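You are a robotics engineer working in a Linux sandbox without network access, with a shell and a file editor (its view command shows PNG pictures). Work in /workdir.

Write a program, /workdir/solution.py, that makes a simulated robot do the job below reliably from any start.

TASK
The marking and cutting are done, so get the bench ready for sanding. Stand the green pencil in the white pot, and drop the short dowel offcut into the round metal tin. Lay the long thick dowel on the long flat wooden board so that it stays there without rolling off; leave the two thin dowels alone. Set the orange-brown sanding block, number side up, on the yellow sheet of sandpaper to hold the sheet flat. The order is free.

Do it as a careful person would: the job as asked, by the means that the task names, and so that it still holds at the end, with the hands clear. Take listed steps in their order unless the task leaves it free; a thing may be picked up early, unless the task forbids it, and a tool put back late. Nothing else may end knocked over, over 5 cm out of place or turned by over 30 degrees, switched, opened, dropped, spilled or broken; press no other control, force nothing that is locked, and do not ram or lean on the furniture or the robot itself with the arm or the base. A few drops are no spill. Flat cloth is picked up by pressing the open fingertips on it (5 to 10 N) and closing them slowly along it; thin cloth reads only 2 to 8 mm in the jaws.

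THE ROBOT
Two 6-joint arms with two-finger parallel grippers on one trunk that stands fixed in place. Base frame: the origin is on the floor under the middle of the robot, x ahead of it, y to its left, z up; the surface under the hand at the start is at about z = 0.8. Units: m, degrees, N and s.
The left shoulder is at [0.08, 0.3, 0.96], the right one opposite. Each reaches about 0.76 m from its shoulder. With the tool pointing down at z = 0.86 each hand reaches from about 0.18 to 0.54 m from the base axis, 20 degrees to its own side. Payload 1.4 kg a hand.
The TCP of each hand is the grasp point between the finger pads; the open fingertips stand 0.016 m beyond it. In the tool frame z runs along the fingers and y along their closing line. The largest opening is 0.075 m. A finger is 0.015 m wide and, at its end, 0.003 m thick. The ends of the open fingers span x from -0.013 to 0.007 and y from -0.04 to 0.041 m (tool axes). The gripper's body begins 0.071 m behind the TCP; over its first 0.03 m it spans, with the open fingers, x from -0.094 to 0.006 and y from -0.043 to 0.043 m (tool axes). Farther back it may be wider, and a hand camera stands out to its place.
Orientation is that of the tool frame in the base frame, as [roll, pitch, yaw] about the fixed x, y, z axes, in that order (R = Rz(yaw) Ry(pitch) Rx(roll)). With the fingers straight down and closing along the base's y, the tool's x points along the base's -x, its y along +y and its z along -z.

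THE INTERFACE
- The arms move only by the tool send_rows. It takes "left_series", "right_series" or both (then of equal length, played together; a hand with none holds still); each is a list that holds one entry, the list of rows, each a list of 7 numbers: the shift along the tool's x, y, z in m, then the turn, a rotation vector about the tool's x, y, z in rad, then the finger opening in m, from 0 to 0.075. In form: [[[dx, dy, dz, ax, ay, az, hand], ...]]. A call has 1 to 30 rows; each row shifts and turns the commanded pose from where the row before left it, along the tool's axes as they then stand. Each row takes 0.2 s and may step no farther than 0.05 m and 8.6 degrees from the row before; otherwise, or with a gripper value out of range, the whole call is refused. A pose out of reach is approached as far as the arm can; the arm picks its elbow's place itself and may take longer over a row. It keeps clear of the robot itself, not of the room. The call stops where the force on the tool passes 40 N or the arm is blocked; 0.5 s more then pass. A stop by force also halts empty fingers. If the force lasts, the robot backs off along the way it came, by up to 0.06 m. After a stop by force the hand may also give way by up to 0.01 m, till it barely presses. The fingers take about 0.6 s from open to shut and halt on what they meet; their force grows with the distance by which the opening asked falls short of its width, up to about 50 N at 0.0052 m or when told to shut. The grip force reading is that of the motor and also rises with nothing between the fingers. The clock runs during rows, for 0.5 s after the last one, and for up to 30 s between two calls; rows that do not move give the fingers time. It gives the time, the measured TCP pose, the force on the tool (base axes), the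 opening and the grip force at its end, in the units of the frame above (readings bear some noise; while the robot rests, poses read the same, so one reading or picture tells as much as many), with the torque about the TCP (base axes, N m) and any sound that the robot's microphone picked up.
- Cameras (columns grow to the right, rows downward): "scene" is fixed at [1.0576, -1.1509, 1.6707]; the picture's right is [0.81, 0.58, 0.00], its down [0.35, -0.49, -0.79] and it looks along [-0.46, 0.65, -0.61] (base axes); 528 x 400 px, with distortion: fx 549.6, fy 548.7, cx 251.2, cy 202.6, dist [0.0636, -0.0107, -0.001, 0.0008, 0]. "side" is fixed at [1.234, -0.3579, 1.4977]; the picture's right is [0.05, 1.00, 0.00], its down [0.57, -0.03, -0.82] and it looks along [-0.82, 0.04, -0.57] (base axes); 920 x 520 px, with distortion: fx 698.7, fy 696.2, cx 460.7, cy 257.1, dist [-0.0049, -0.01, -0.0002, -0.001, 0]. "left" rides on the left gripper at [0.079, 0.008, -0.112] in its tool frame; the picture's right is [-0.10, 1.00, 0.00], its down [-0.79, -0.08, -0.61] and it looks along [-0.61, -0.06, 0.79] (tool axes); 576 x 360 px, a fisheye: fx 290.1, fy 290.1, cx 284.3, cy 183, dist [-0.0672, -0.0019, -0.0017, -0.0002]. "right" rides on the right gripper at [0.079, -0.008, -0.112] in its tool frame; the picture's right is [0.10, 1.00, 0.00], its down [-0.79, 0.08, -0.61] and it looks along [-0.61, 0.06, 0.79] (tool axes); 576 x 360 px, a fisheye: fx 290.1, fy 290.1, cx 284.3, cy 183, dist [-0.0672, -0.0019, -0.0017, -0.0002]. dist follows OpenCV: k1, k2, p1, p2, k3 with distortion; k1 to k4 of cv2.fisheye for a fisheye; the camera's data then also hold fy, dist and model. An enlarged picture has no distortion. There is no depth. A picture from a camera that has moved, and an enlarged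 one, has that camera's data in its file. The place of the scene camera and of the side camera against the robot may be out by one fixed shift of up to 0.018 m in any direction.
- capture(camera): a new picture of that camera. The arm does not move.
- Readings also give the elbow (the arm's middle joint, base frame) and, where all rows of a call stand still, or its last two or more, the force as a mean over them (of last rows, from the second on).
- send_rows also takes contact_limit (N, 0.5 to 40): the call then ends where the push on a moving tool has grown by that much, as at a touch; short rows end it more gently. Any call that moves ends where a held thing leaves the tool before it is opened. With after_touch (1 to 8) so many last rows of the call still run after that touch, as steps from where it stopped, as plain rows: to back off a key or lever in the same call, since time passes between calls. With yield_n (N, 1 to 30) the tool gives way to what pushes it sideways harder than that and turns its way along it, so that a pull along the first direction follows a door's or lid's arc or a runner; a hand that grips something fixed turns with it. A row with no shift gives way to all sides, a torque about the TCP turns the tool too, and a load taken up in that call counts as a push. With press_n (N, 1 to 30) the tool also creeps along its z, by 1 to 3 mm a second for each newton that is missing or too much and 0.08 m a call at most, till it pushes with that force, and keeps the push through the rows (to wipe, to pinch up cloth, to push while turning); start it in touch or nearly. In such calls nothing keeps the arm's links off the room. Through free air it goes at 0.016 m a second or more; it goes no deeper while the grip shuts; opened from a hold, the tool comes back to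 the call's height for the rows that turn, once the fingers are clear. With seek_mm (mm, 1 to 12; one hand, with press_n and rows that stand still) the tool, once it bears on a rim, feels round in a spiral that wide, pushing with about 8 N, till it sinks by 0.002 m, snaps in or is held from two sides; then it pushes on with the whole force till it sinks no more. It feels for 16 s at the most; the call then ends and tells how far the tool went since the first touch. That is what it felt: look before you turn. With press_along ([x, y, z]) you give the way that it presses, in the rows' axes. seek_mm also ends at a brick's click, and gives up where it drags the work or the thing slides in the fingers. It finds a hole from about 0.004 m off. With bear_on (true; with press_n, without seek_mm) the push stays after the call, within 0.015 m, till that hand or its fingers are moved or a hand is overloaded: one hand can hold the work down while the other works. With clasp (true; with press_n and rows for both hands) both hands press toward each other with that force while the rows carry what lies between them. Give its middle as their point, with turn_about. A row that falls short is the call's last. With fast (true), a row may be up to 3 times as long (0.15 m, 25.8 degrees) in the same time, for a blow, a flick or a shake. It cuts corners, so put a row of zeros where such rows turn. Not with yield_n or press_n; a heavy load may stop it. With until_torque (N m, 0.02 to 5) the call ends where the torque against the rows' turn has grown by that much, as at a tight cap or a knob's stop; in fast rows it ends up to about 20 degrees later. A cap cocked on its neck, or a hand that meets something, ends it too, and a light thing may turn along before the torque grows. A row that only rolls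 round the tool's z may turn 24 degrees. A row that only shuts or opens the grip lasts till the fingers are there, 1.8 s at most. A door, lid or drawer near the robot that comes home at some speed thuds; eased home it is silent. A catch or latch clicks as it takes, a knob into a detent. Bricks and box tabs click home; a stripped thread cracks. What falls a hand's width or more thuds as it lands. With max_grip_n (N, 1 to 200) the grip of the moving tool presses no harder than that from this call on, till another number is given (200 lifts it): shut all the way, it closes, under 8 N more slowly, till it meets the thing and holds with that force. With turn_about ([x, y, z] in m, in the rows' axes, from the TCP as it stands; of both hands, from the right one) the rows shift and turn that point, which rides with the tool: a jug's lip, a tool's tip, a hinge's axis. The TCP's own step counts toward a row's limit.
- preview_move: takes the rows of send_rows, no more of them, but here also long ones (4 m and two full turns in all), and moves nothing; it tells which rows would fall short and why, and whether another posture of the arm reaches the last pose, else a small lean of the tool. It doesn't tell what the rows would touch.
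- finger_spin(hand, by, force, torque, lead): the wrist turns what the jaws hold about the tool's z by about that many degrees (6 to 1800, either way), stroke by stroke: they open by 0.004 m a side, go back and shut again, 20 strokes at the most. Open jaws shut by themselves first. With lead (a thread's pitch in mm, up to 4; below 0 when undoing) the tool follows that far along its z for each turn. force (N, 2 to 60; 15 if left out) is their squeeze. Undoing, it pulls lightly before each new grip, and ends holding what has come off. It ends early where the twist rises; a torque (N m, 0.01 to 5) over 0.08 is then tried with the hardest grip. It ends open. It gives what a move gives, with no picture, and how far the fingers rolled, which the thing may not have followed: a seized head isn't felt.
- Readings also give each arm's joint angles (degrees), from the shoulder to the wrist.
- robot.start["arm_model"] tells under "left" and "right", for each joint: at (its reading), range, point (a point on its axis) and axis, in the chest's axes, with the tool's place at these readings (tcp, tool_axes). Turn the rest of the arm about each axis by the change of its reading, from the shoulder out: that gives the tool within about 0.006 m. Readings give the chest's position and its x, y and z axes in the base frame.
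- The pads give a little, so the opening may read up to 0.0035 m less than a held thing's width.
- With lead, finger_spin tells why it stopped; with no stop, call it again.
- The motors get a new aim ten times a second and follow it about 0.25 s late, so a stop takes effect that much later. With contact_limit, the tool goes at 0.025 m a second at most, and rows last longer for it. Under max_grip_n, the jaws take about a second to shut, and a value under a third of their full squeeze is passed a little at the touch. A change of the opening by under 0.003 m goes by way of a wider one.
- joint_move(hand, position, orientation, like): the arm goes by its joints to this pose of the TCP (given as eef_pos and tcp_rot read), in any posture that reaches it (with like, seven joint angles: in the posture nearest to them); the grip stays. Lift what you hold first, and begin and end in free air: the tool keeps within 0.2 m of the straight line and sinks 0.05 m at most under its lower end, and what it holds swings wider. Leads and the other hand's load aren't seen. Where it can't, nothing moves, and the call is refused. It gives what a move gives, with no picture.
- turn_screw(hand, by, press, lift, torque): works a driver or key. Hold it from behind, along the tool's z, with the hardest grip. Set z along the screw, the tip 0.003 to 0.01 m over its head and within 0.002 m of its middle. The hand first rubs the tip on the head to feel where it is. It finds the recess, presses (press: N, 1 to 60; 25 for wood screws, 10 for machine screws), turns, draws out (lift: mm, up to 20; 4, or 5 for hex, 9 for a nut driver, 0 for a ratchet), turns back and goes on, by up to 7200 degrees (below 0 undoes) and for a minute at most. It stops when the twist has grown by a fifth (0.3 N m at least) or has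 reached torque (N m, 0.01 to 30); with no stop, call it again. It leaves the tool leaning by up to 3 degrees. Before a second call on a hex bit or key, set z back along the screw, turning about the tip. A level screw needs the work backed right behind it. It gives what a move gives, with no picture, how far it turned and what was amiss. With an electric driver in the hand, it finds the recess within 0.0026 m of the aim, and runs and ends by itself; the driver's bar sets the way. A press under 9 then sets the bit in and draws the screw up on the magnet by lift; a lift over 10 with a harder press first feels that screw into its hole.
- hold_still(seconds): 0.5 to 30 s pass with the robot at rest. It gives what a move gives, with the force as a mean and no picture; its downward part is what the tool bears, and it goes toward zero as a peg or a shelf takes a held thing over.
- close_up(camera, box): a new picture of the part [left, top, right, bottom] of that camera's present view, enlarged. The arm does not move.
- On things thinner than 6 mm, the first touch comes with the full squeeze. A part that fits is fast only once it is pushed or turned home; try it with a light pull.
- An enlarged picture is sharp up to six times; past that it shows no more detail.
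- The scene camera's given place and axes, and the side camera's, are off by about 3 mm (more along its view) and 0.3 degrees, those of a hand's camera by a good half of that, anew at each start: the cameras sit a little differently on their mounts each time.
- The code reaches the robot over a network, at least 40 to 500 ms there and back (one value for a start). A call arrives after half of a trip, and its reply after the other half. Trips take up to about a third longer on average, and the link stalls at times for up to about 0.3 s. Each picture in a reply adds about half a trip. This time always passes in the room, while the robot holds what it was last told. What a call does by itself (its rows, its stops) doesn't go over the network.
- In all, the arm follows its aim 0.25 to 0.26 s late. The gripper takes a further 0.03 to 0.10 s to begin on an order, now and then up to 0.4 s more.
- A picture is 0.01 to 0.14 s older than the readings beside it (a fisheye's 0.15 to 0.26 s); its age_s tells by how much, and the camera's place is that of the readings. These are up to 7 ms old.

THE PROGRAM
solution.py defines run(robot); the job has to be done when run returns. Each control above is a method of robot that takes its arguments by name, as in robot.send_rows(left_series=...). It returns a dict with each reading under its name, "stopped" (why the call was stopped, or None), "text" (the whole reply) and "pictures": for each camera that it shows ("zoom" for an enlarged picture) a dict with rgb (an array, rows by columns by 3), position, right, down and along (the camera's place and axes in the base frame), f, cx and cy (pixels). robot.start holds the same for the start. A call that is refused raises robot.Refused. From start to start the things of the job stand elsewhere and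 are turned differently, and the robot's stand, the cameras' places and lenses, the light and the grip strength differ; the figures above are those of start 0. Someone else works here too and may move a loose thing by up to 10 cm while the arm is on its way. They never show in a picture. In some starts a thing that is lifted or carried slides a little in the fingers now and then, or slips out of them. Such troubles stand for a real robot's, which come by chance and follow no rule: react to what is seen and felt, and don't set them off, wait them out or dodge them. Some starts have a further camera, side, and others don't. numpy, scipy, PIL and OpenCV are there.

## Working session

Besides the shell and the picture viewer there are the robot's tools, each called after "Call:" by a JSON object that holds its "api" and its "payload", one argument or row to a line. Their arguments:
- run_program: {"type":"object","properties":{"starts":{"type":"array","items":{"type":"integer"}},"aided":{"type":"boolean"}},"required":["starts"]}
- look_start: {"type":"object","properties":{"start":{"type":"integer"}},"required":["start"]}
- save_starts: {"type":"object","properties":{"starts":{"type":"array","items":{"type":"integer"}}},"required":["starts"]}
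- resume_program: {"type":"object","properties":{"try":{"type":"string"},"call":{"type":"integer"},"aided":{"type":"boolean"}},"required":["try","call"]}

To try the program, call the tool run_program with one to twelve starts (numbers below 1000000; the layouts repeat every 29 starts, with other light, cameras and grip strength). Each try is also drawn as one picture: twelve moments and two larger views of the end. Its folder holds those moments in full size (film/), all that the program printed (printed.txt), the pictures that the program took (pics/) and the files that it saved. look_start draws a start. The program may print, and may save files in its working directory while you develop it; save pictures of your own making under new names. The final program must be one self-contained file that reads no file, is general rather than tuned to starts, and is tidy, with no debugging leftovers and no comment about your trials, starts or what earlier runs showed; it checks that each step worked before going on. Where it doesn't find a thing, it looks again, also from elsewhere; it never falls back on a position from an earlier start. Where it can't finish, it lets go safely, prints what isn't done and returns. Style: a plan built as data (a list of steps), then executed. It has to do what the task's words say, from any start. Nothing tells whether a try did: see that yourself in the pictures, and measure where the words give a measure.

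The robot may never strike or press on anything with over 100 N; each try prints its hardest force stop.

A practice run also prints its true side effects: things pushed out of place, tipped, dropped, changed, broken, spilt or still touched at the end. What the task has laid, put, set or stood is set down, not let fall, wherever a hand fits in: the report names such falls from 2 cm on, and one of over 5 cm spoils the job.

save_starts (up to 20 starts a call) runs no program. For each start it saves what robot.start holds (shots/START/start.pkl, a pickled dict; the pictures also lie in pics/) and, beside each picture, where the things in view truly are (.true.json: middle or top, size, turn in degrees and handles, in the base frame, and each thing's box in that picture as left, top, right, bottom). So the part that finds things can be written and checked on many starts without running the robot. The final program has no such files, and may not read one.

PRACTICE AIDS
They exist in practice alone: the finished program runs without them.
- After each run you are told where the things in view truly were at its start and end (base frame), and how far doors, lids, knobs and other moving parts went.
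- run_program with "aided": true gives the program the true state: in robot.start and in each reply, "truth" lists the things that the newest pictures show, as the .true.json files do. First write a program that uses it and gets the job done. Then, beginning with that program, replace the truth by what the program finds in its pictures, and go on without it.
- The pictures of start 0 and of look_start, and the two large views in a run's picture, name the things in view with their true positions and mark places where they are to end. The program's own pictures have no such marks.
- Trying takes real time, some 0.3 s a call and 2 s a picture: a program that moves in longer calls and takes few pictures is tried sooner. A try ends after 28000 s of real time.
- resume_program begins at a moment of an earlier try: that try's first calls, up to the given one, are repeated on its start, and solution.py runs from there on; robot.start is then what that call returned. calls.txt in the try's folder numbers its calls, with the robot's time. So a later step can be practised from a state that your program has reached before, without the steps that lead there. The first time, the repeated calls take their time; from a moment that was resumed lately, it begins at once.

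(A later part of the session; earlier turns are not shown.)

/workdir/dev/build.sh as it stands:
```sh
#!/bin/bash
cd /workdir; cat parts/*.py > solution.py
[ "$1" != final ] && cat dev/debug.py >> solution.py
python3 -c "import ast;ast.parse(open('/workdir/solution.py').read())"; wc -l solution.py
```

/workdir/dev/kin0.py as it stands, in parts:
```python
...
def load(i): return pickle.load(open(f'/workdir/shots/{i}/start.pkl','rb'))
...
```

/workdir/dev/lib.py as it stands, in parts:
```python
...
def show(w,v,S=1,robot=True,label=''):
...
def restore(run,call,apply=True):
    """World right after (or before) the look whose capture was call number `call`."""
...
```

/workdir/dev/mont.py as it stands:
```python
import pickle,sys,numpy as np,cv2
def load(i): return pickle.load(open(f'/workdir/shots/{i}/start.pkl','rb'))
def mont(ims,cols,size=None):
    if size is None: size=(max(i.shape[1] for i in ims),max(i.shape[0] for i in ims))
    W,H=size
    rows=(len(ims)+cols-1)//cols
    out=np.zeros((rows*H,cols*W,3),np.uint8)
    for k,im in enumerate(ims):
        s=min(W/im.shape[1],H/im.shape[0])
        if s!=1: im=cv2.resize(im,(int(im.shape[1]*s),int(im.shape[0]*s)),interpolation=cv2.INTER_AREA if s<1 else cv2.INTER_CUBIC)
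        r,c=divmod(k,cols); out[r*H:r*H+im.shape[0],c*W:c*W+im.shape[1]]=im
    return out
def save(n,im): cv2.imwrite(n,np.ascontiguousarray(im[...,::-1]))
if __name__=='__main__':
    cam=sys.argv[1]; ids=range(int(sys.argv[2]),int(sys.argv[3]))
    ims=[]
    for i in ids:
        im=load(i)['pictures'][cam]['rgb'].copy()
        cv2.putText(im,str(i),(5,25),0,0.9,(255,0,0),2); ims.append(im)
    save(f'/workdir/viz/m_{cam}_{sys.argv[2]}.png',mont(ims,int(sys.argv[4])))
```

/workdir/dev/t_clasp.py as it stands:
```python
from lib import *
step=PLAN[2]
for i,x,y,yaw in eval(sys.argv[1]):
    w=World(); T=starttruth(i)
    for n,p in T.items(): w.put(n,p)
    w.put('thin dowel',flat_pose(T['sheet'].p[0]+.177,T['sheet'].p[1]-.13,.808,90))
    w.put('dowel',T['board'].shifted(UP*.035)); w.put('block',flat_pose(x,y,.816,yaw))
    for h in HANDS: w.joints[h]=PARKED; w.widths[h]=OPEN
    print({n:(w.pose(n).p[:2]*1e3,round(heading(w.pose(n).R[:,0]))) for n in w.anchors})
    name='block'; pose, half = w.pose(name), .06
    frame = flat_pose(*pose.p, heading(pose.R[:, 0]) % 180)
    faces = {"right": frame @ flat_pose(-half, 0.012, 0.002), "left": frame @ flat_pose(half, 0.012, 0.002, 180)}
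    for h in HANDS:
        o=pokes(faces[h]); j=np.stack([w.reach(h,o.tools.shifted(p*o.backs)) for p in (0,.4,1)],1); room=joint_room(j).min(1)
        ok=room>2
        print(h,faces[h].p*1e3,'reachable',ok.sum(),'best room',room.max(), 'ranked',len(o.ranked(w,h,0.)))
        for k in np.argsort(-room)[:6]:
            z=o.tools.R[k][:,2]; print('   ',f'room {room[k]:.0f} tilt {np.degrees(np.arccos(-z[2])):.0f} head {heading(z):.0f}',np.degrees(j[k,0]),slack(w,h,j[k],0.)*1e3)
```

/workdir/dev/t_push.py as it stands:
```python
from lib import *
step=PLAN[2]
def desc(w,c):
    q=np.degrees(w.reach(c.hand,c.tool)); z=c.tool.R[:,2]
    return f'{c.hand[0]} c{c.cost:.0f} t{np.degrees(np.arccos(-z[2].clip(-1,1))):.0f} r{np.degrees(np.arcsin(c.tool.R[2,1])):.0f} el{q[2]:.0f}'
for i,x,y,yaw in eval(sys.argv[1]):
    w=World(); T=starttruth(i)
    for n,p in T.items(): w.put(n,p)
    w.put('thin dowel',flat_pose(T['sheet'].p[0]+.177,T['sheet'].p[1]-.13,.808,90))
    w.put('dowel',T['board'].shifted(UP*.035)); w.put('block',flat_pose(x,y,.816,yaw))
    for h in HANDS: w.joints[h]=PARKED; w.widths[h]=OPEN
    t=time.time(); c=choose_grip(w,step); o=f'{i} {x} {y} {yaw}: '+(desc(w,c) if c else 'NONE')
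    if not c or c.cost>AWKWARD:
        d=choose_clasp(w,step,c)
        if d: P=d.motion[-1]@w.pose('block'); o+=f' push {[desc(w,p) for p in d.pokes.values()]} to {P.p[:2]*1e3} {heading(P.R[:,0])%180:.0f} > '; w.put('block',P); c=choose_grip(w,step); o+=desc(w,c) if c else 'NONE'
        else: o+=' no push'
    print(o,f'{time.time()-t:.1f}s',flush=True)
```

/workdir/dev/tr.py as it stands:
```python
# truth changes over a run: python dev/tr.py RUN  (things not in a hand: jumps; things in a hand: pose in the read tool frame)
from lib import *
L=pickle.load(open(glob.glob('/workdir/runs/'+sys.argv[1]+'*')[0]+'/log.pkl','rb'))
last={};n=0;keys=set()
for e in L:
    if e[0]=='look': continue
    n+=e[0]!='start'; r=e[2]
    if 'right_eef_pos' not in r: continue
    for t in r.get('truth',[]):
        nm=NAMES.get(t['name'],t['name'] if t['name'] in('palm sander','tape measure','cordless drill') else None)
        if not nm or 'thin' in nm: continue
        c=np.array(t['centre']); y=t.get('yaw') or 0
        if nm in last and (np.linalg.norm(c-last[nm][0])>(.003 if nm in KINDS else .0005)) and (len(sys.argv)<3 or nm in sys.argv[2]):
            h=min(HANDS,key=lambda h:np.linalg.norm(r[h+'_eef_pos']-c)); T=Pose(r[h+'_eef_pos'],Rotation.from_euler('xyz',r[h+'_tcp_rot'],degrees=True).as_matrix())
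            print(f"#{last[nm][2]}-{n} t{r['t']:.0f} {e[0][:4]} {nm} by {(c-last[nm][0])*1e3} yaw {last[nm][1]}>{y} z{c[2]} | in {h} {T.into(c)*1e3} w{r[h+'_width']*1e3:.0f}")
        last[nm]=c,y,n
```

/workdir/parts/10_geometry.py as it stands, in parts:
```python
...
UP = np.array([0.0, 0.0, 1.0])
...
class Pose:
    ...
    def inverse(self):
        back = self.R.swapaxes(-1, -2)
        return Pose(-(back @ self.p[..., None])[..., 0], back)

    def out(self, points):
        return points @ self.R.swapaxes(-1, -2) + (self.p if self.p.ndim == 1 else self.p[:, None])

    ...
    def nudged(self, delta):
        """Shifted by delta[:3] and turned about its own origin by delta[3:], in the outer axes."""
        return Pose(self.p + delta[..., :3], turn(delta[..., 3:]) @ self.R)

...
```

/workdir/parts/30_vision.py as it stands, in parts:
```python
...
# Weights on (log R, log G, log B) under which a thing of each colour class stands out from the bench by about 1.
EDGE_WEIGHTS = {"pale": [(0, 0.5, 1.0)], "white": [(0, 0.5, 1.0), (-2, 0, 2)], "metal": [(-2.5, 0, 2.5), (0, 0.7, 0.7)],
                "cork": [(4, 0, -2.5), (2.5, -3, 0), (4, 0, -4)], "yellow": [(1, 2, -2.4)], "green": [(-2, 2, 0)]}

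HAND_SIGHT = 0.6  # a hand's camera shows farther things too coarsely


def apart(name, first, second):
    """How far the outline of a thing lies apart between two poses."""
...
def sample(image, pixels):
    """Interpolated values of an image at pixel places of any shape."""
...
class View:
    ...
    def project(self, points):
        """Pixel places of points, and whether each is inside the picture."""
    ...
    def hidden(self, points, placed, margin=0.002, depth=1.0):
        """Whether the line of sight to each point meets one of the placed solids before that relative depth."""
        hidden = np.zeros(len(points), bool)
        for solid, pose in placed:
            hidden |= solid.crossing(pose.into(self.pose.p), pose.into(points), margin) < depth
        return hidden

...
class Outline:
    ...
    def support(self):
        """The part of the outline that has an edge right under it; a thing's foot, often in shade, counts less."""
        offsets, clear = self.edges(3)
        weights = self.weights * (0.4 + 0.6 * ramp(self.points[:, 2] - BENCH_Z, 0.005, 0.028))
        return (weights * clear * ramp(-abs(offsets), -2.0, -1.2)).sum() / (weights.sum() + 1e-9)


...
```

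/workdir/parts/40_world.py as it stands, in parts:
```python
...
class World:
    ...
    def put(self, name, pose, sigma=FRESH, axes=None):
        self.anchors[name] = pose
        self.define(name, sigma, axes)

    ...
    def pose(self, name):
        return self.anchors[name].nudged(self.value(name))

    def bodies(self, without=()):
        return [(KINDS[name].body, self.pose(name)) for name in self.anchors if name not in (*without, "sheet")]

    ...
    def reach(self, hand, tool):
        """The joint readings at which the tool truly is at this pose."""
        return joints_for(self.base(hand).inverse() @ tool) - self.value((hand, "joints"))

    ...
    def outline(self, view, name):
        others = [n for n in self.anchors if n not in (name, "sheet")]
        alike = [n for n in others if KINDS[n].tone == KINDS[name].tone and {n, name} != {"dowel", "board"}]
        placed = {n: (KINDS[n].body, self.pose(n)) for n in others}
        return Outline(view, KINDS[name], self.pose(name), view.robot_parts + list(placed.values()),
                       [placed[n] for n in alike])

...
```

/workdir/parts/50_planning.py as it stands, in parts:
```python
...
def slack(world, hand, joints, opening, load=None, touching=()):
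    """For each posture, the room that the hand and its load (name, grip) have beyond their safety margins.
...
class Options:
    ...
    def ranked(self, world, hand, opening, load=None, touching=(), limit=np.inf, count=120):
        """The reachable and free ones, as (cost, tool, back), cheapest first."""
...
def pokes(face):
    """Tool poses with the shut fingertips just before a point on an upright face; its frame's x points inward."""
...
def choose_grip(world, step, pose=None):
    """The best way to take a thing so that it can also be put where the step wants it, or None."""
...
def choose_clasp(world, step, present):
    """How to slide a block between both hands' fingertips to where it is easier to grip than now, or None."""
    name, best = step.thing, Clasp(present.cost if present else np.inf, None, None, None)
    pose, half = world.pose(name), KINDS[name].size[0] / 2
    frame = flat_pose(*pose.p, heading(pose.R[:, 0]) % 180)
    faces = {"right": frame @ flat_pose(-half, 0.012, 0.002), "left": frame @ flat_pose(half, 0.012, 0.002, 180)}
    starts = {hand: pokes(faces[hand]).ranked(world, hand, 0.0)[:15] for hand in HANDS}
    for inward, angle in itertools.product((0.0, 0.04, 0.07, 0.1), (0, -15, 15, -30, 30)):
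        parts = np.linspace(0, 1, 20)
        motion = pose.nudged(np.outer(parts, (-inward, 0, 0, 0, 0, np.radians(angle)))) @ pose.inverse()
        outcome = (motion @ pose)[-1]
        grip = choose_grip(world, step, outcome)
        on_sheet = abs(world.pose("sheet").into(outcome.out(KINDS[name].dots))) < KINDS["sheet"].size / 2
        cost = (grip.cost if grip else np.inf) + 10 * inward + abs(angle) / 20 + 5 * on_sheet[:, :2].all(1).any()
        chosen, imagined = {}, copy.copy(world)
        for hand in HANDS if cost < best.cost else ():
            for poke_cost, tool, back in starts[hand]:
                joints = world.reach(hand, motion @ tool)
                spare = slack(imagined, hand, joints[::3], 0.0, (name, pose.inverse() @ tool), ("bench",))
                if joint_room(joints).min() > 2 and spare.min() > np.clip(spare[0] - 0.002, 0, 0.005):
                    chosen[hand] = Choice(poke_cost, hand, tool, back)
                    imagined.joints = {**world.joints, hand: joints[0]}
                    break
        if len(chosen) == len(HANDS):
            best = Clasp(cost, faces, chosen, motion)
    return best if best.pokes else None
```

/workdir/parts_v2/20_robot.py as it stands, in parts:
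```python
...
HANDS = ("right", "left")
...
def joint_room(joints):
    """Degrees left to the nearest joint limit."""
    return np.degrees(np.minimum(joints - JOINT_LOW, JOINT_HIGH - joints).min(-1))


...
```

```bash
cd /workdir/dev; export OPENBLAS_NUM_THREADS=1; cat >> t_clasp.py <<'EOF'
    starts = {hand: pokes(faces[hand]).ranked(w, hand, 0.0) for hand in HANDS}
    for inward, angle in itertools.product((0.04, 0.07, 0.1), (0, -15, 15)):
        motion = pose.nudged(np.outer(np.linspace(0,1,20), (-inward, 0, 0, 0, 0, np.radians(angle)))) @ pose.inverse()
        g=choose_grip(w,step,(motion@pose)[-1]); print(inward,angle,g and round(g.cost,1))
        im=copy.copy(w)
        for h in HANDS:
            o=[]
            for c,tool,back in starts[h][:8]:
                j=w.reach(h,motion@tool); sp=slack(im,h,j[::3],0.,(name,pose.inverse()@tool),('bench',)); o.append(f'{joint_room(j).min():.0f}/{sp[0]*1e3:.0f}/{sp.min()*1e3:.0f}')
            im.joints={**w.joints,h:w.reach(h,starts[h][0][1])}
            print('   ',h,o)
EOF
python t_clasp.py "[(6,.694,.007,89)]" | tail -27 | cut -c1-160
```

```text
0.04 0 None
    right ['17/25/25', '22/14/14', '32/14/14', '19/25/25', '27/25/25', '18/25/25', '25/25/25', '36/14/14']
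    left ['17/3/-7', '27/3/-7', '32/3/-7', '39/3/-7', '19/3/-7', '32/3/-7', '42/3/-7', '48/3/-7']
0.04 -15 6.5
    right ['17/25/25', '22/14/14', '32/14/14', '19/25/25', '27/25/25', '18/25/25', '25/25/25', '36/14/14']
    left ['15/3/-7', '27/3/-7', '29/3/-7', '39/3/-7', '6/3/-7', '22/3/-7', '39/3/-7', '48/3/-7']
0.04 15 None
    right ['17/25/25', '16/14/14', '32/14/14', '18/25/25', '27/25/25', '10/25/25', '25/25/25', '36/14/14']
    left ['17/3/-6', '27/3/-6', '32/3/-6', '39/3/-6', '19/3/-6', '32/3/-6', '42/3/-6', '48/3/-6']
0.07 0 11.9
    right ['17/25/25', '22/14/14', '32/14/14', '19/25/25', '27/25/25', '18/25/25', '25/25/25', '36/14/14']
    left ['17/3/-7', '27/3/-7', '32/3/-7', '39/3/-7', '19/3/-7', '32/3/-7', '42/3/-7', '48/3/-7']
0.07 -15 2.9
    right ['17/25/11', '22/14/14', '32/14/10', '19/25/24', '27/25/25', '18/25/25', '25/25/25', '36/14/4']
    left ['17/3/-6', '27/3/-6', '32/3/-6', '39/3/-6', '19/3/-6', '32/3/-6', '42/3/-6', '48/3/-6']
0.07 15 None
    right ['17/25/25', '22/14/14', '32/14/14', '19/25/25', '27/25/25', '18/25/25', '25/25/25', '36/14/14']
    left ['17/3/-8', '27/3/-8', '32/3/-8', '39/3/-8', '19/3/-8', '32/3/-8', '42/3/-8', '48/3/-8']
0.1 0 4.3
    right ['17/25/16', '22/14/14', '32/14/14', '19/25/15', '27/25/14', '18/25/25', '25/25/25', '36/14/2']
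    left ['17/3/-5', '27/3/-5', '32/3/-5', '39/3/-5', '19/3/-5', '32/3/-5', '42/3/-5', '48/3/-5']
0.1 -15 1.8
    right ['17/25/-8', '22/14/-7', '32/14/-18', '19/25/9', '27/25/23', '18/25/25', '25/25/25', '36/14/-23']
    left ['17/3/-7', '27/3/-7', '32/3/-7', '39/3/-7', '19/3/-7', '32/3/-7', '42/3/-7', '48/3/-7']
0.1 15 None
    right ['17/25/25', '22/14/14', '32/14/14', '19/25/25', '27/25/25', '18/25/25', '25/25/25', '36/14/14']
    left ['17/3/-7', '27/3/-7', '32/3/-7', '39/3/-7', '19/3/-7', '32/3/-7', '42/3/-7', '48/3/-7']
```

```bash
cd /workdir/dev; export OPENBLAS_NUM_THREADS=1; python - <<'EOF'
p='/workdir/parts/50_planning.py'; s=open(p).read()
s=s.replace("""(name, pose.inverse() @ tool), ("bench",))""","""(name, pose.inverse() @ tool), ("bench", "robot"))""")
open(p,'w').write(s)
EOF
python t_push.py "[(6,.694,.007,89),(6,.746,.007,89),(27,.69,.04,79),(18,.69,.07,73),(5,.546,.065,108),(2,.68,.05,111),(8,.66,.13,102),(2,.72,.15,111),(19,.72,.005,56),(6,.72,.05,95),(6,.72,-.05,95)]"
cd /workdir; dev/build.sh; echo "PLAN=[PLAN[0],PLAN[2]]; ATTEMPTS=1; ROUNDS=1" >> solution.py
```

```text
6 0.694 0.007 89: NONE push ['r c3 t45 r30 el-49', 'l c3 t45 r-30 el-51'] to [594.   7.] 74 > r c2 t40 r0 el-50 0.9s
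6 0.746 0.007 89: NONE push ['r c4 t55 r35 el-53', 'l c4 t55 r-35 el-54'] to [646.   7.] 74 > r c5 t52 r-5 el-52 0.4s
27 0.69 0.04 79: NONE push ['r c3 t45 r0 el-48', 'l c3 t45 r-30 el-51'] to [590.  40.] 79 > r c2 t48 r0 el-47 1.0s
18 0.69 0.07 73: NONE no push 1.3s
5 0.546 0.065 108: l c5 t48 r0 el-6 0.1s
2 0.68 0.05 111: l c11 t53 r10 el-55 push ['r c4 t60 r38 el-41', 'l c3 t30 r-21 el-53'] to [640.  50.] 126 > l c2 t40 r-0 el-43 1.2s
8 0.66 0.13 102: l c12 t53 r10 el-53 push ['r c4 t55 r35 el-44', 'l c3 t30 r-21 el-43'] to [620. 130.] 117 > l c2 t48 r0 el-25 1.5s
2 0.72 0.15 111: NONE no push 1.2s
19 0.72 0.005 56: r c12 t53 r-10 el-60 no push 1.2s
6 0.72 0.05 95: NONE push ['r c4 t55 r35 el-53', 'l c3 t45 r-30 el-44'] to [620.  50.] 65 > r c2 t48 r0 el-48 0.7s
6 0.72 -0.05 95: NONE push ['r c3 t50 r33 el-46', 'l c3 t50 r-33 el-54'] to [620. -50.] 65 > r c2 t40 r0 el-54 0.7s
1679 solution.py
```

Call:
{"api": "run_program", "payload": {
  "starts": [151,122],
  "aided": true
}}

```text
start 151: the program ran to its end; ended at 264 s after 117 calls; force stops 0; side effects: none; picture: runs/015_start151/film.png
truly, at the start (base frame, m): pencil middle [0.57, -0.41, 0.804], turned 90.0 degrees; pen pot middle [0.638, -0.644, 0.85], turned 31.0 degrees; dowel end middle [0.643, -0.517, 0.815], turned 57.0 degrees; scrap tin middle [0.657, -0.343, 0.835], turned 28.0 degrees; thick four-spot dowel middle [0.495, -0.283, 0.816], turned 92.0 degrees; backer board top top [0.381, -0.382, 0.838], turned 93.0 degrees; coarse sanding block middle [0.694, 0.007, 0.816], turned 89.0 degrees; sandpaper sheet middle [0.62, -0.16, 0.8], its own corners [[0.699, -0.204, 0.8], [0.679, -0.091, 0.8], [0.541, -0.115, 0.8], [0.561, -0.229, 0.8]], 100% lying open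; tape measure middle [0.39, 0.27, 0.833], turned 110.0 degrees; sander switch middle [0.501, 0.457, 0.887], slid to 0.0 (shut 0.0, open 0.016); palm sander middle [0.465, 0.474, 0.867], turned 164.0 degrees; battery pack middle [0.389, 0.518, 0.885], turned 162.0 degrees; backer board middle [0.381, -0.382, 0.819], turned 93.0 degrees; fine sanding block middle [0.75, 0.28, 0.816], turned 82.0 degrees; cordless drill middle [0.449, -0.908, 0.936], turned -62.0 degrees; battery pack middle [0.448, -0.906, 0.823], turned -62.0 degrees
truly, at the end (base frame, m): pencil middle [0.57, -0.41, 0.804], turned 90.0 degrees; pen pot middle [0.638, -0.644, 0.85], turned 31.0 degrees; dowel end middle [0.643, -0.517, 0.815], turned 57.0 degrees; scrap tin middle [0.657, -0.343, 0.835], turned 28.0 degrees; thick four-spot dowel middle [0.381, -0.382, 0.854], turned 93.0 degrees; backer board top top [0.381, -0.382, 0.838], turned 93.0 degrees; coarse sanding block middle [0.619, -0.161, 0.816], turned 9.0 degrees; sandpaper sheet middle [0.619, -0.16, 0.8], its own corners [[0.698, -0.204, 0.8], [0.678, -0.091, 0.8], [0.54, -0.115, 0.801], [0.561, -0.229, 0.8]], 100% lying open; tape measure middle [0.39, 0.27, 0.833], turned 110.0 degrees; backer board middle [0.381, -0.382, 0.819], turned 93.0 degrees; battery pack middle [0.389, 0.518, 0.885], turned 162.0 degrees; sander switch middle [0.501, 0.457, 0.887], slid to 0.0 (shut 0.0, open 0.016); palm sander middle [0.465, 0.474, 0.867], turned 164.0 degrees
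truly, parts that move: sander switch slides from 0 (shut) to 16 (open) mm: 0 at the start, 0 to 0 on the way, 0 at the end; drill direction switch slides from -6 (shut) to 6 (open) mm: 6 at the start, 6 to 6 on the way, 6 at the end
53 slide ['block']
#68 JUMP scene block 72 
The bench is ready for sanding.

start 122: the program ran to its end; ended at 226 s after 117 calls; force stops 0; side effects: none; picture: runs/015_start122/film.png
truly, at the start (base frame, m): pencil middle [0.57, -0.41, 0.804], turned 90.0 degrees; pen pot middle [0.638, -0.644, 0.85], turned 31.0 degrees; dowel end middle [0.643, -0.517, 0.815], turned 57.0 degrees; scrap tin middle [0.657, -0.343, 0.835], turned 28.0 degrees; thick four-spot dowel middle [0.495, -0.283, 0.816], turned 92.0 degrees; backer board top top [0.381, -0.382, 0.838], turned 93.0 degrees; coarse sanding block middle [0.694, 0.007, 0.816], turned 89.0 degrees; sandpaper sheet middle [0.62, -0.16, 0.8], its own corners [[0.699, -0.204, 0.8], [0.679, -0.091, 0.8], [0.541, -0.115, 0.8], [0.561, -0.229, 0.8]], 100% lying open; tape measure middle [0.39, 0.27, 0.833], turned 110.0 degrees; sander switch middle [0.501, 0.457, 0.887], slid to 0.0 (shut 0.0, open 0.016); palm sander middle [0.465, 0.474, 0.867], turned 164.0 degrees; battery pack middle [0.389, 0.518, 0.885], turned 162.0 degrees; backer board middle [0.381, -0.382, 0.819], turned 93.0 degrees; fine sanding block middle [0.75, 0.28, 0.816], turned 82.0 degrees; cordless drill middle [0.449, -0.908, 0.936], turned -62.0 degrees; battery pack middle [0.448, -0.906, 0.823], turned -62.0 degrees
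truly, at the end (base frame, m): pencil middle [0.57, -0.41, 0.804], turned 90.0 degrees; pen pot middle [0.638, -0.644, 0.85], turned 31.0 degrees; dowel end middle [0.643, -0.517, 0.815], turned 57.0 degrees; scrap tin middle [0.657, -0.343, 0.835], turned 28.0 degrees; thick four-spot dowel middle [0.381, -0.382, 0.854], turned 93.0 degrees; backer board top top [0.381, -0.382, 0.838], turned 93.0 degrees; coarse sanding block middle [0.617, -0.16, 0.816], turned 10.0 degrees; sandpaper sheet middle [0.62, -0.16, 0.8], its own corners [[0.699, -0.205, 0.8], [0.679, -0.091, 0.8], [0.541, -0.115, 0.801], [0.561, -0.229, 0.8]], 100% lying open; tape measure middle [0.39, 0.27, 0.833], turned 110.0 degrees; backer board middle [0.381, -0.382, 0.819], turned 93.0 degrees; battery pack middle [0.389, 0.518, 0.885], turned 162.0 degrees; sander switch middle [0.501, 0.457, 0.887], slid to 0.0 (shut 0.0, open 0.016); palm sander middle [0.465, 0.474, 0.867], turned 164.0 degrees
truly, parts that move: sander switch slides from 0 (shut) to 16 (open) mm: 0 at the start, 0 to 0 on the way, 0 at the end; drill direction switch slides from -6 (shut) to 6 (open) mm: 6 at the start, 6 to 6 on the way, 6 at the end
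52 slide ['block']
The bench is ready for sanding.
```

```bash
cd /workdir/dev; export OPENBLAS_NUM_THREADS=1; cat sh.sh; ./sh.sh 015_start151 50 85 170; python tr.py 015_start151 block | head -8;  ./sh.sh 015_start122 50 80 170; python tr.py 015_start122 block | head -8
```

```text
#!/bin/bash
awk -v a=$2 -v b=$3 '{n=$1; sub(/#/,"",n); n+=0; if(n>0)m=n; if(m>=a&&m<=b)print}' /workdir/runs/$1/trace.txt | cut -c1-${4:-150}
#50 t110 scene 0.9s 989-99999-9 moved [] pencil[ 0.1  5.6 -0. ]
#51 find ['dowel', 'board']
#52 t114 scene 0.9s 989-99999-9 moved [] pencil[ 0.2  5.6 -0. ]
#52 check dowel_lies_on_board True in 4 calls
#52 find ['block', 'sheet']
#53 t114 scene 1.1s 989-99999-9 moved [] pencil[ 0.2  5.6 -0. ]
53 slide ['block']
#54 jaws 0 -> 0.0 grip 41.9 moved [0.  0.1 0.5]
#55 travel right to [668.1 -95.7 878. ] err [ 0.4 -2.   1.3]
#56 jaws 0 -> 0.0 grip 35.9 moved [-0.1  0.2 -0. ]
#57 travel left to [667.  102.8 885.5] err [-1.4  1.5  0.4]
#58 t134 right 0.6s --8---99--- moved [] pencil[ 0.2  5.4 -0. ]
#59 t134 left 0.7s --5---78--- moved [] pencil[ 0.2  5.4 -0. ]
#60 settle x1 to [674.9 -73.2 823.8] err [-2.   0.2  0.2] first [-2.   0.2  0.2] lead [ 0.4  2.5 -6.5] F [-7.6 -3.2  0.7]
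#61 settle x1 to [678.5  85.9 831.3] err [0.3 0.2 0.3] first [0.3 0.2 0.3] lead [ 0.2 -2.8 -5.6] F [-8.7  2.2  0.4]
#66 travel right to [ 317.9 -297.3 1059. ] err [-0.6 -0.2 -0.3]
#67 travel left to [ 314.2  305.3 1062.1] err [ 0.9 -0.8  0.2]
#67 find ['block']
#68 JUMP scene block 72 
#68 t168 scene 0.8s 989-99999-9 moved ['block'] pencil[ 0.3  5.6 -0. ]
#69 jaws 75 -> 74.8 grip 0.1 moved [-0.3 -0.2  0.3]
#70 travel right to [635.6 -37.  881.9] err [-0.  -2.2  0.4]
#71 t178 right 0.6s --5---7---- moved [] pencil[ 0.3  5.4 -0. ]
#72 settle x1 to [639.1 -28.8 860. ] err [-2.6  1.3  0.3] first [-2.6  1.3  0.3] lead [ 1.6  2.6 -5.5] F [-7.6 -2.8  1. ]
#73 t182 right 0.6s --5---7---- moved [] pencil[ 0.4  5.5 -0. ]
#75 settle x2 to [641.2 -24.5 847.5] err [ 0.2  0.3 -0.5] first [ 1.8 -0.2  1.4] lead [-1.1  1.9 -7.1] F [1.9 0.  1.6]
#77 settle x2 to [643.7 -19.  831.9] err [1.  1.  0.9] first [-3.1 -1.4 -2.1] lead [ 1.5  2.5 -5.2] F [-4.4 -1.4  0.6]
#80 settle x3 to [645.7 -14.6 819.4] err [ 0.2  0.9 -1.2] first [ 0.1 -0.9  1.3] lead [-1.   1.4 -4.5] F [3.2 0.8 0.4]
#81 jaws 0 -> 62.8 grip 54.0 moved [-0.5  0.3  0.2]
#83 t198 right 0.2s --0---99--- moved [] pencil[-0.1  5.7 -0. ] | block in hand [-13.9   1.1  22.1] ax 52 w 62.8
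#84 travel right to [ 595.5 -167.6  847. ] err [-3.   0.6 -1.7]
#85 t204 right 0.3s --0--399--- moved [] pencil[ 0.   5.7 -0. ] | block in hand [-14.3   0.9  22.1] ax 52 w 62.8
#61-62 t150 send block by [-38.  -1.   0.] yaw 89.0>66.0 z0.816 | in left [-40.3 -27.3  58.5] w0
#81-82 t198 send block by [-8. -9. 23.] yaw 66.0>66.0 z0.839 | in right [-12.3  -0.5  22.8] w63
#82-84 t204 send block by [ -30. -158.    5.] yaw 66.0>10.0 z0.844 | in right [-13.9  -0.4  19.9] w63
#84-88 t209 send block by [-1. -1. -4.] yaw 10.0>10.0 z0.84 | in right [-13.5  -0.   20.3] w63
#88-89 t211 send block by [ 3.  0. -9.] yaw 10.0>9.0 z0.831 | in right [-14.1  -0.4  19.4] w63
#89-90 t213 send block by [  0.   0. -13.] yaw 9.0>9.0 z0.818 | in right [-14.   -0.6  19.2] w63
#50 find ['dowel', 'board']
#51 t98 scene 0.9s 999-99999-9 moved [] pencil[-0.   5.5 -0. ]
#51 check dowel_lies_on_board True in 4 calls
#51 find ['block', 'sheet']
#52 t98 scene 1.1s 999-99999-9 moved [] pencil[-0.   5.5 -0. ]
52 slide ['block']
#53 jaws 0 -> 0.0 grip 41.5 moved [-0.6  0.2  0.3]
#54 travel right to [663.4 -88.1 885.4] err [ 0.8 -0.1  2.4]
#55 jaws 0 -> 0.0 grip 41.4 moved [-0.1 -0.2  0.1]
#56 travel left to [665.3  95.5 887.4] err [-1.5  1.9  0.8]
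#57 t115 right 0.7s --20-999--- moved [] pencil[ 0.   5.4 -0. ]
#58 t115 left 0.7s --51--8---- moved [] pencil[ 0.   5.4 -0. ]
#60 settle x2 to [675.8 -70.4 831.3] err [2.5 0.6 0.5] first [-2.1 -1.2 -2.5] lead [-1.6  1.6 -5.2] F [-9.9 -3.7 -0.6]
#61 settle x1 to [677.1  81.8 832.1] err [1.5 0.3 1.6] first [1.5 0.3 1.6] lead [-1.  -3.2 -7.5] F [ 5.9 -1.2  0.9]
#66 travel right to [ 314.9 -299.6 1059.5] err [0.4 1.1 0.1]
#67 travel left to [ 315.  302. 1058.] err [ 1.1 -0.   0.8]
#67 find ['block']
#68 t147 scene 0.8s 999-99999-9 moved [] pencil[ 0.   5.5 -0. ]
#69 jaws 75 -> 75.1 grip 0.0 moved [-1.2 -0.1  0.9]
#70 travel right to [583.  -39.7 885. ] err [ 1.2 -1.2  1.8]
#71 t155 right 0.6s --53--69--- moved [] pencil[ 0.1  5.4 -0. ]
#72 settle x1 to [585.6 -33.6 862.5] err [0.1 1.2 1.8] first [0.1 1.2 1.8] lead [ -3.6   1.2 -10.2] F [-0.5 -0.8  1.8]
#73 t158 right 0.6s --13--69--- moved [] pencil[ 0.1  5.4 -0. ]
#75 settle x2 to [587.  -29.8 849.7] err [-0.2  0.  -1.4] first [-1.2  0.3 -1.3] lead [-1.5  0.  -5.2] F [1.8 0.5 1.6]
#77 settle x2 to [588.4 -25.3 833.6] err [ 1.2  1.1 -0.4] first [-2.3 -1.6 -4.4] lead [-0.4  1.  -0.9] F [-8.8 -4.1 -0.7]
#80 settle x3 to [589.6 -21.7 820.7] err [ 0.2 -0.3 -0.5] first [1.2 0.1 4.8] lead [-2.6  1.2 -5.3] F [-6.8 -2.5  0.4]
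#61-62 t131 send block by [-83.  -1.   0.] yaw 89.0>77.0 z0.816 | in left [ 18.2 -52.8  27.5] w0
#62-63 t133 send block by [-14.  -4.   0.] yaw 77.0>72.0 z0.816 | in left [ 26.2 -58.4  32.5] w0
#81-82 t172 send block by [-9. -7. 21.] yaw 72.0>72.0 z0.837 | in right [-13.8  -0.6  21.2] w63
#82-84 t177 send block by [  27. -153.    7.] yaw 72.0>11.0 z0.844 | in right [-15.2  -0.1  19.2] w63
#88-89 t182 send block by [  3.  -1. -10.] yaw 10.0>10.0 z0.832 | in right [-14.5  -0.2  19.1] w63
#89-90 t184 send block by [  0.   0. -13.] yaw 10.0>10.0 z0.819 | in right [-14.8  -0.2  18.5] w63
#90-91 t185 send block by [-2. -1. -2.] yaw 10.0>10.0 z0.817 | in right [-14.9  -2.   19.5] w63
```

```bash
cd /workdir/dev; export OPENBLAS_NUM_THREADS=1; grep -n "check block" ../runs/013_start150/trace.txt; n=$(grep -m1 "check block" ../runs/013_start150/trace.txt | cut -d' ' -f1 | tr -d '#'); ./sh.sh 013_start150 $((n-37)) $n 150; grep -n JUMP ../runs/013_start122/trace.txt
```

```text
125:145 check block_lies_on_sheet True in 36 calls
190:222 check block_lies_on_sheet True in 36 calls
#108 t213 left 0.2s --6-16598-- moved [] pencil[-0.6 -5.5 -0. ]
#109 travel left to [ 318.   299.7 1060.2] err [0.6 0.1 0.8]
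#110 find ['block', 'sheet']
#111 t223 scene 0.8s 979-99499-- moved [] pencil[-0.6 -5.6 -0. ]
#112 t223 side 0.7s 999-99399-- moved [] pencil[-0.7 -5.6 -0. ]
#113 t223 scene 0.7s 979-99499-- moved [] pencil[-0.6 -5.6 -0. ]
#114 t223 side 0.8s 999-99399-- moved [] pencil[-0.7 -5.6 -0. ]
#116 travel right to [ 549.9 -127.3  887.1] err [1.  0.  1.1]
#117 t236 right 0.6s 999---39--- moved [] pencil[-0.7 -5.7 -0. ]
#119 travel right to [ 315.9 -304.1 1064.1] err [ 1.3 -0.3  1.1]
#121 travel right to [ 556.2 -145.2  895.5] err [1.7 0.9 2.3]
#122 t253 right 0.7s 999---39--- moved [] pencil[-0.6 -5.7 -0. ]
#124 travel right to [ 315.8 -304.2 1064.1] err [ 0.5 -1.1  1.4]
#125 travel right to [ 380.1 -304.1 1000.5] err [-1.9  0.2 -0.3]
#126 t265 right 0.7s 999-87999-- moved [] pencil[-1.  -5.5 -0. ]
#127 find ['block', 'sheet']
#128 t268 scene 0.9s 989-99499-- moved [] pencil[-1.  -5.5 -0. ]
#129 t268 side 0.8s 999-99399-- moved [] pencil[-1.1 -5.6 -0. ]
#130 travel right to [ 317.  -304.4 1064.8] err [3.1 0.4 2.5]
#131 t273 scene 0.7s 979-99499-- moved [] pencil[-1.1 -5.6 -0. ]
#132 t273 side 0.8s 999-99399-- moved [] pencil[-1.1 -5.6 -0. ]
#134 travel right to [ 550.4 -127.8  887.1] err [-0.1 -0.7  0.6]
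#135 t284 right 0.6s 999---39--- moved [] pencil[-1.2 -5.6 -0. ]
#137 travel right to [ 316.9 -304.6 1064.8] err [ 2.2 -1.7  2.4]
#139 travel right to [ 556.3 -145.2  895.6] err [ 1.2 -0.1  1. ]
#140 t301 right 0.6s 999---39--- moved [] pencil[-1.2 -5.6 -0. ]
#142 travel right to [ 316.9 -304.6 1064.7] err [ 1.1 -1.7  2.2]
#143 travel right to [ 381.2 -304.5 1000.8] err [-2.5 -0.4 -1.7]
#144 t312 right 0.6s 999-88999-- moved [] pencil[-1.2 -5.5 -0. ]
#145 t312 scene 0.8s 989-99599-- moved [] pencil[-1.2 -5.5 -0. ]
#145 patch block 324
145 check block_lies_on_sheet True in 36 calls
#145 find ['pencil', 'pot']
83:#100 JUMP scene block 73 
91:#107 JUMP scene block 74 
99:#114 JUMP scene block 73 
110:#123 JUMP scene block 72 
118:#130 JUMP scene block 72 
126:#138 JUMP scene block 73 
137:#146 JUMP scene block 56 
145:#153 JUMP scene block 60 
153:#160 JUMP scene block 56 
208:#215 JUMP scene block 51 
216:#222 JUMP scene block 54 
224:#229 JUMP scene block 56 
237:#249 JUMP scene block 24 
264:#284 JUMP scene block 72 
```

```bash
cd /workdir/dev; export OPENBLAS_NUM_THREADS=1; cat > t_a.py <<'EOF'
from lib import *
ims=[]
for run,c,S in eval(sys.argv[1]):
    w,v,pic,e,r=restore(run,c); uv,_=v.project(w.pose(sys.argv[2]).p); H=v.rgb.shape
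    im=show(w,v,S,False); raw=cv2.resize(v.rgb,None,fx=S,fy=S,interpolation=cv2.INTER_CUBIC)
    x,y=(uv*S).astype(int); x=np.clip(x,200,im.shape[1]-200); y=np.clip(y,160,im.shape[0]-160)
    ims.append(np.vstack([raw[y-160:y+160,x-200:x+200],im[y-160:y+160,x-200:x+200]])); print(c,v.camera,{k:round(s,2) for k,s in v.support.items()})
cv2.imwrite('/workdir/viz/a.png',np.hstack(ims)[...,::-1])
EOF
python t_a.py "[('013_start150',111,5),('013_start150',112,3),('013_start150',117,1.5)]" block
```

```text
111 scene {'board': np.float64(1.0), 'dowel': np.float64(0.79), 'thin dowel': np.float64(1.0), 'pot': np.float64(0.97), 'tin': np.float64(1.0), 'block': np.float64(0.48), 'sheet': np.float64(1.0), 'pencil': np.float64(0.99)}
112 side {'board': np.float64(0.98), 'dowel': np.float64(0.98), 'thin dowel': np.float64(1.0), 'pot': np.float64(1.0), 'tin': np.float64(1.0), 'block': np.float64(0.38), 'sheet': np.float64(0.99), 'pencil': np.float64(0.98)}
117 right {'board': np.float64(1.0), 'dowel': np.float64(1.0), 'thin dowel': np.float64(1.0), 'pot': np.float64(0.0), 'tin': np.float64(0.0), 'block': np.float64(0.33), 'sheet': np.float64(0.98), 'pencil': np.float64(0.0)}
```

View /workdir/viz/a.png

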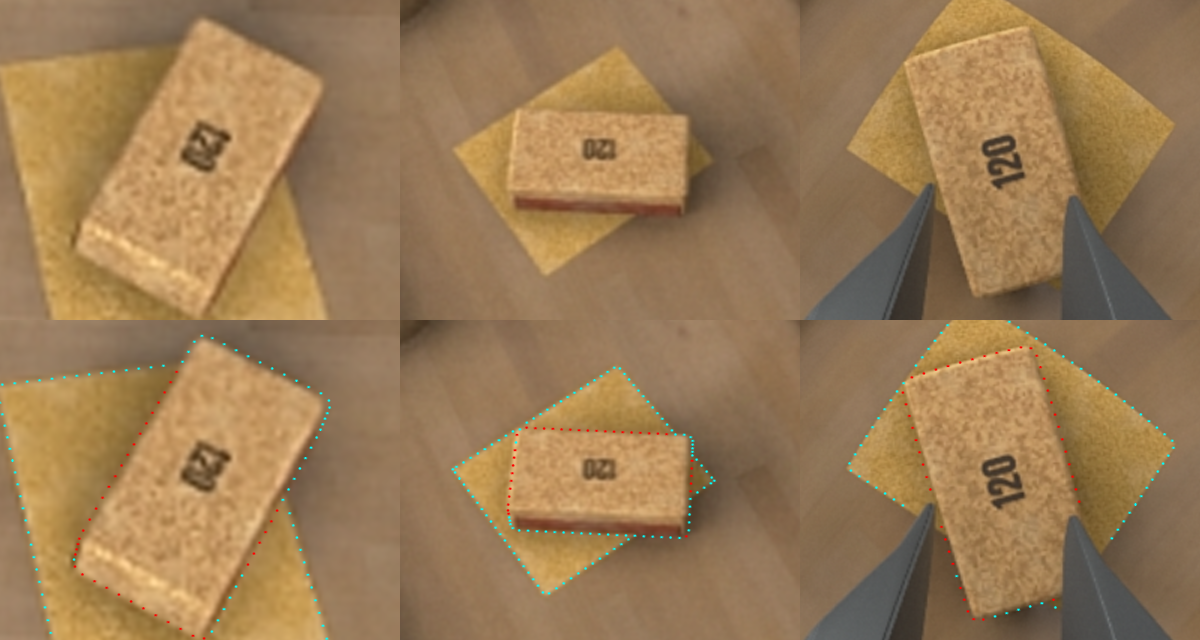

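```bash
cd /workdir/dev; export OPENBLAS_NUM_THREADS=1; cat > t_b.py <<'EOF'
from lib import *
import re,os
np.set_printoptions(precision=2)
D=[]
for d in sorted(glob.glob('/workdir/runs/01[0-5]*')+glob.glob('/workdir/runs/007*')):
    if not os.path.exists(d+'/trace.txt'): continue
    t=open(d+'/trace.txt').read(); m=re.findall(r'#(\d+) patch block',t)
    if not m: continue
    try: w,v,pic,e,r=restore(os.path.basename(d),int(m[-1]))
    except Exception as ex: print(d,ex); continue
    o=w.outline(v,'block'); yel=sample(v.tones['yellow'],o.pixels+4*o.normals)>.5
    top=o.points[:,2]>.825
    for nm,k in(('top',yel&top),('foot',yel&~top)):
        if k.sum()>3:
            dd=sample(v.shade,o.pixels[k]-1.0*o.normals[k])-sample(v.shade,o.pixels[k]+1.0*o.normals[k]); D.append(dd)
            print(os.path.basename(d),v.camera,nm,k.sum(),np.median(dd,0),dd.std(0),round(v.support['block'],2))
EOF
python t_b.py
```

```text
010_start102 scene foot 11 [0.09 0.1  0.2 ] [0.22 0.32 0.4 ] 0.49
010_start103 scene foot 25 [-0.34 -0.54 -0.47] [0.24 0.36 0.45] 0.52
010_start105 scene foot 7 [-0.39 -0.66 -0.61] [0.03 0.1  0.07] 0.71
010_start71 scene foot 9 [-0.43 -0.6  -0.69] [0.12 0.18 0.23] 0.69
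012_start121 scene foot 22 [-0.33 -0.51 -0.5 ] [0.13 0.2  0.24] 0.87
013_start122 scene foot 4 [-0.04 -0.05 -0.05] [0.05 0.1  0.1 ] 0.66
013_start150 scene foot 24 [0.06 0.05 0.15] [0.09 0.12 0.17] 0.51
014_start151 side top 5 [0.03 0.05 0.2 ] [0.03 0.04 0.07] 0.62
014_start151 side foot 4 [0.11 0.12 0.27] [0.16 0.18 0.22] 0.62
015_start122 side foot 7 [-0.44 -0.71 -0.79] [0.14 0.23 0.29] 0.74
015_start151 side foot 14 [-0.1  -0.16 -0.2 ] [0.16 0.23 0.28] 0.94
```

```bash
cd /workdir/dev; export OPENBLAS_NUM_THREADS=1; cat > t_b.py <<'EOF'
from lib import *
import re,os
np.set_printoptions(precision=2)
V=[]
for d in sorted(glob.glob('/workdir/runs/01[0-5]*')+glob.glob('/workdir/runs/007*')):
    if not os.path.exists(d+'/trace.txt'): continue
    t=open(d+'/trace.txt').read(); m=re.findall(r'#(\d+) patch block',t)
    if not m: continue
    cs=[int(m[-1])]+[int(c) for c,cam in re.findall(r'#(\d+) t\d+ (side)',t) if int(c)>int(m[0])][:1]
    for c in cs:
        try: w,v,pic,e,r=restore(os.path.basename(d),c)
        except Exception as ex: print(d,ex); continue
        P=w.pose('block'); top=P.out(np.random.uniform(-1,1,(300,3))*(.055,.027,0)+UP*.016); sh=w.pose('sheet').out(np.random.uniform(-1,1,(300,3))*(.065,.052,0))
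        sh=sh[~v.hidden(sh,w.bodies(),.004)]
        a,b=(np.median(sample(v.shade,v.project(X)[0]),0) for X in(top,sh)); print(os.path.basename(d),v.camera,a-b,'vs bench',a-w.bench_shades[v.camera],round(v.support['block'],2)); V.append((d,c))
pickle.dump(V,open('V.pkl','wb'))
EOF
python t_b.py
```

```text
010_start102 scene [0.08 0.06 0.23] vs bench [0.27 0.23 0.13] 0.49
010_start102 side [0.22 0.18 0.34] vs bench [0.3  0.26 0.17] 0.5
010_start103 scene [0.11 0.08 0.26] vs bench [0.32 0.28 0.17] 0.52
010_start103 side [-1.07 -0.87 -0.38] vs bench [-0.88 -0.69 -0.46] 0.79
010_start105 scene [0.14 0.12 0.28] vs bench [0.31 0.27 0.17] 0.71
010_start105 side [0.1  0.09 0.26] vs bench [0.33 0.3  0.19] 0.5
010_start71 scene [0.22 0.22 0.35] vs bench [0.32 0.3  0.17] 0.69
010_start71 side [0.1  0.12 0.28] vs bench [0.32 0.3  0.18] 0.26
012_start121 scene [0.05 0.04 0.21] vs bench [0.32 0.3  0.18] 0.87
012_start121 side [-0.11 -0.12 -0.07] vs bench [-0.61 -0.38 -0.09] 0.0
013_start122 scene [-0.06 -0.08  0.  ] vs bench [0.22 0.21 0.07] 0.66
013_start150 scene [0.08 0.07 0.24] vs bench [0.3  0.25 0.12] 0.51
013_start150 side [0.07 0.06 0.22] vs bench [0.34 0.3  0.17] 0.35
014_start151 side [0.26 0.27 0.46] vs bench [0.29 0.27 0.16] 0.62
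014_start151 side [0.24 0.24 0.43] vs bench [0.29 0.26 0.15] 0.63
015_start122 side [0.18 0.21 0.38] vs bench [0.34 0.35 0.22] 0.74
015_start122 side [0.22 0.24 0.39] vs bench [0.34 0.34 0.21] 0.73
015_start151 side [0.11 0.11 0.27] vs bench [0.29 0.26 0.15] 0.94
015_start151 side [0.15 0.15 0.33] vs bench [0.29 0.27 0.15] 0.9
```

```bash
cd /workdir/dev; export OPENBLAS_NUM_THREADS=1; cat > t_c.py <<'EOF'
from lib import *
import os
V=pickle.load(open('V.pkl','rb')); base=list(EDGE_WEIGHTS['cork'])
for extra in ([],[(0,-1.5,2.5)],[(0,-2.5,3)],[(0,0,1.5)]):
    EDGE_WEIGHTS['cork']=base+extra; o=[];f=[]
    for d,c in V:
        w,v,pic,e,r=restore(os.path.basename(d),c); o.append(v.support['block']*10)
        P=w.pose('block'); ff=[]
        for s in ((.012,.012,0,0,0,0),(-.012,.012,0,0,0,0),(0,0,0,0,0,.4),(.1,.1,0,0,0,0)):
            w.put('block',P.nudged(np.array(s))); ff.append(w.outline(v,'block').support())
        f.append(np.mean(ff))
    print(extra,np.array(o),'false',np.mean(f).round(2))
EOF
python t_c.py
```

```text
[] [4.9 5.  5.2 7.9 7.1 5.  6.9 2.6 8.7 0.  6.6 5.1 3.5 6.2 6.3 7.4 7.3 9.4 9. ] false 0.24
[(0, -1.5, 2.5)] [9.9 8.8 9.8 7.9 8.8 9.7 7.9 7.  9.9 0.  6.8 9.4 9.8 9.4 9.3 8.9 8.8 9.5 9.7] false 0.31
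[(0, -2.5, 3)] [10.   7.   9.8  7.9  8.5  9.7  7.9  7.   9.9  0.   6.8  9.4  9.8  9.1  9.4  8.9  8.9  9.5  9.7] false 0.3
[(0, 0, 1.5)] [9.8 9.1 9.7 7.9 8.7 9.5 8.1 6.8 9.9 0.  6.8 9.3 9.5 9.2 9.  8.7 8.7 9.6 9.7] false 0.3
```

```bash
cd /workdir; python - <<'EOF'
p='/workdir/parts/30_vision.py'; s=open(p).read()
old=s[s.index("EDGE_WEIGHTS = "):s.index("HAND_SIGHT =")]
new='''EDGE_WEIGHTS = {"pale": [(0, 0.5, 1.0)],
                "white": [(0, 0.5, 1.0), (-2, 0, 2)],
                "metal": [(-2.5, 0, 2.5), (0, 0.7, 0.7)],
                "cork": [(4, 0, -2.5), (2.5, -3, 0), (4, 0, -4), (0, -1.5, 2.5)],
                "yellow": [(1, 2, -2.4)],
                "green": [(-2, 2, 0)]}
'''
s=s.replace(old,new); open(p,'w').write(s)
EOF
dev/build.sh
```

```text
1682 solution.py
```

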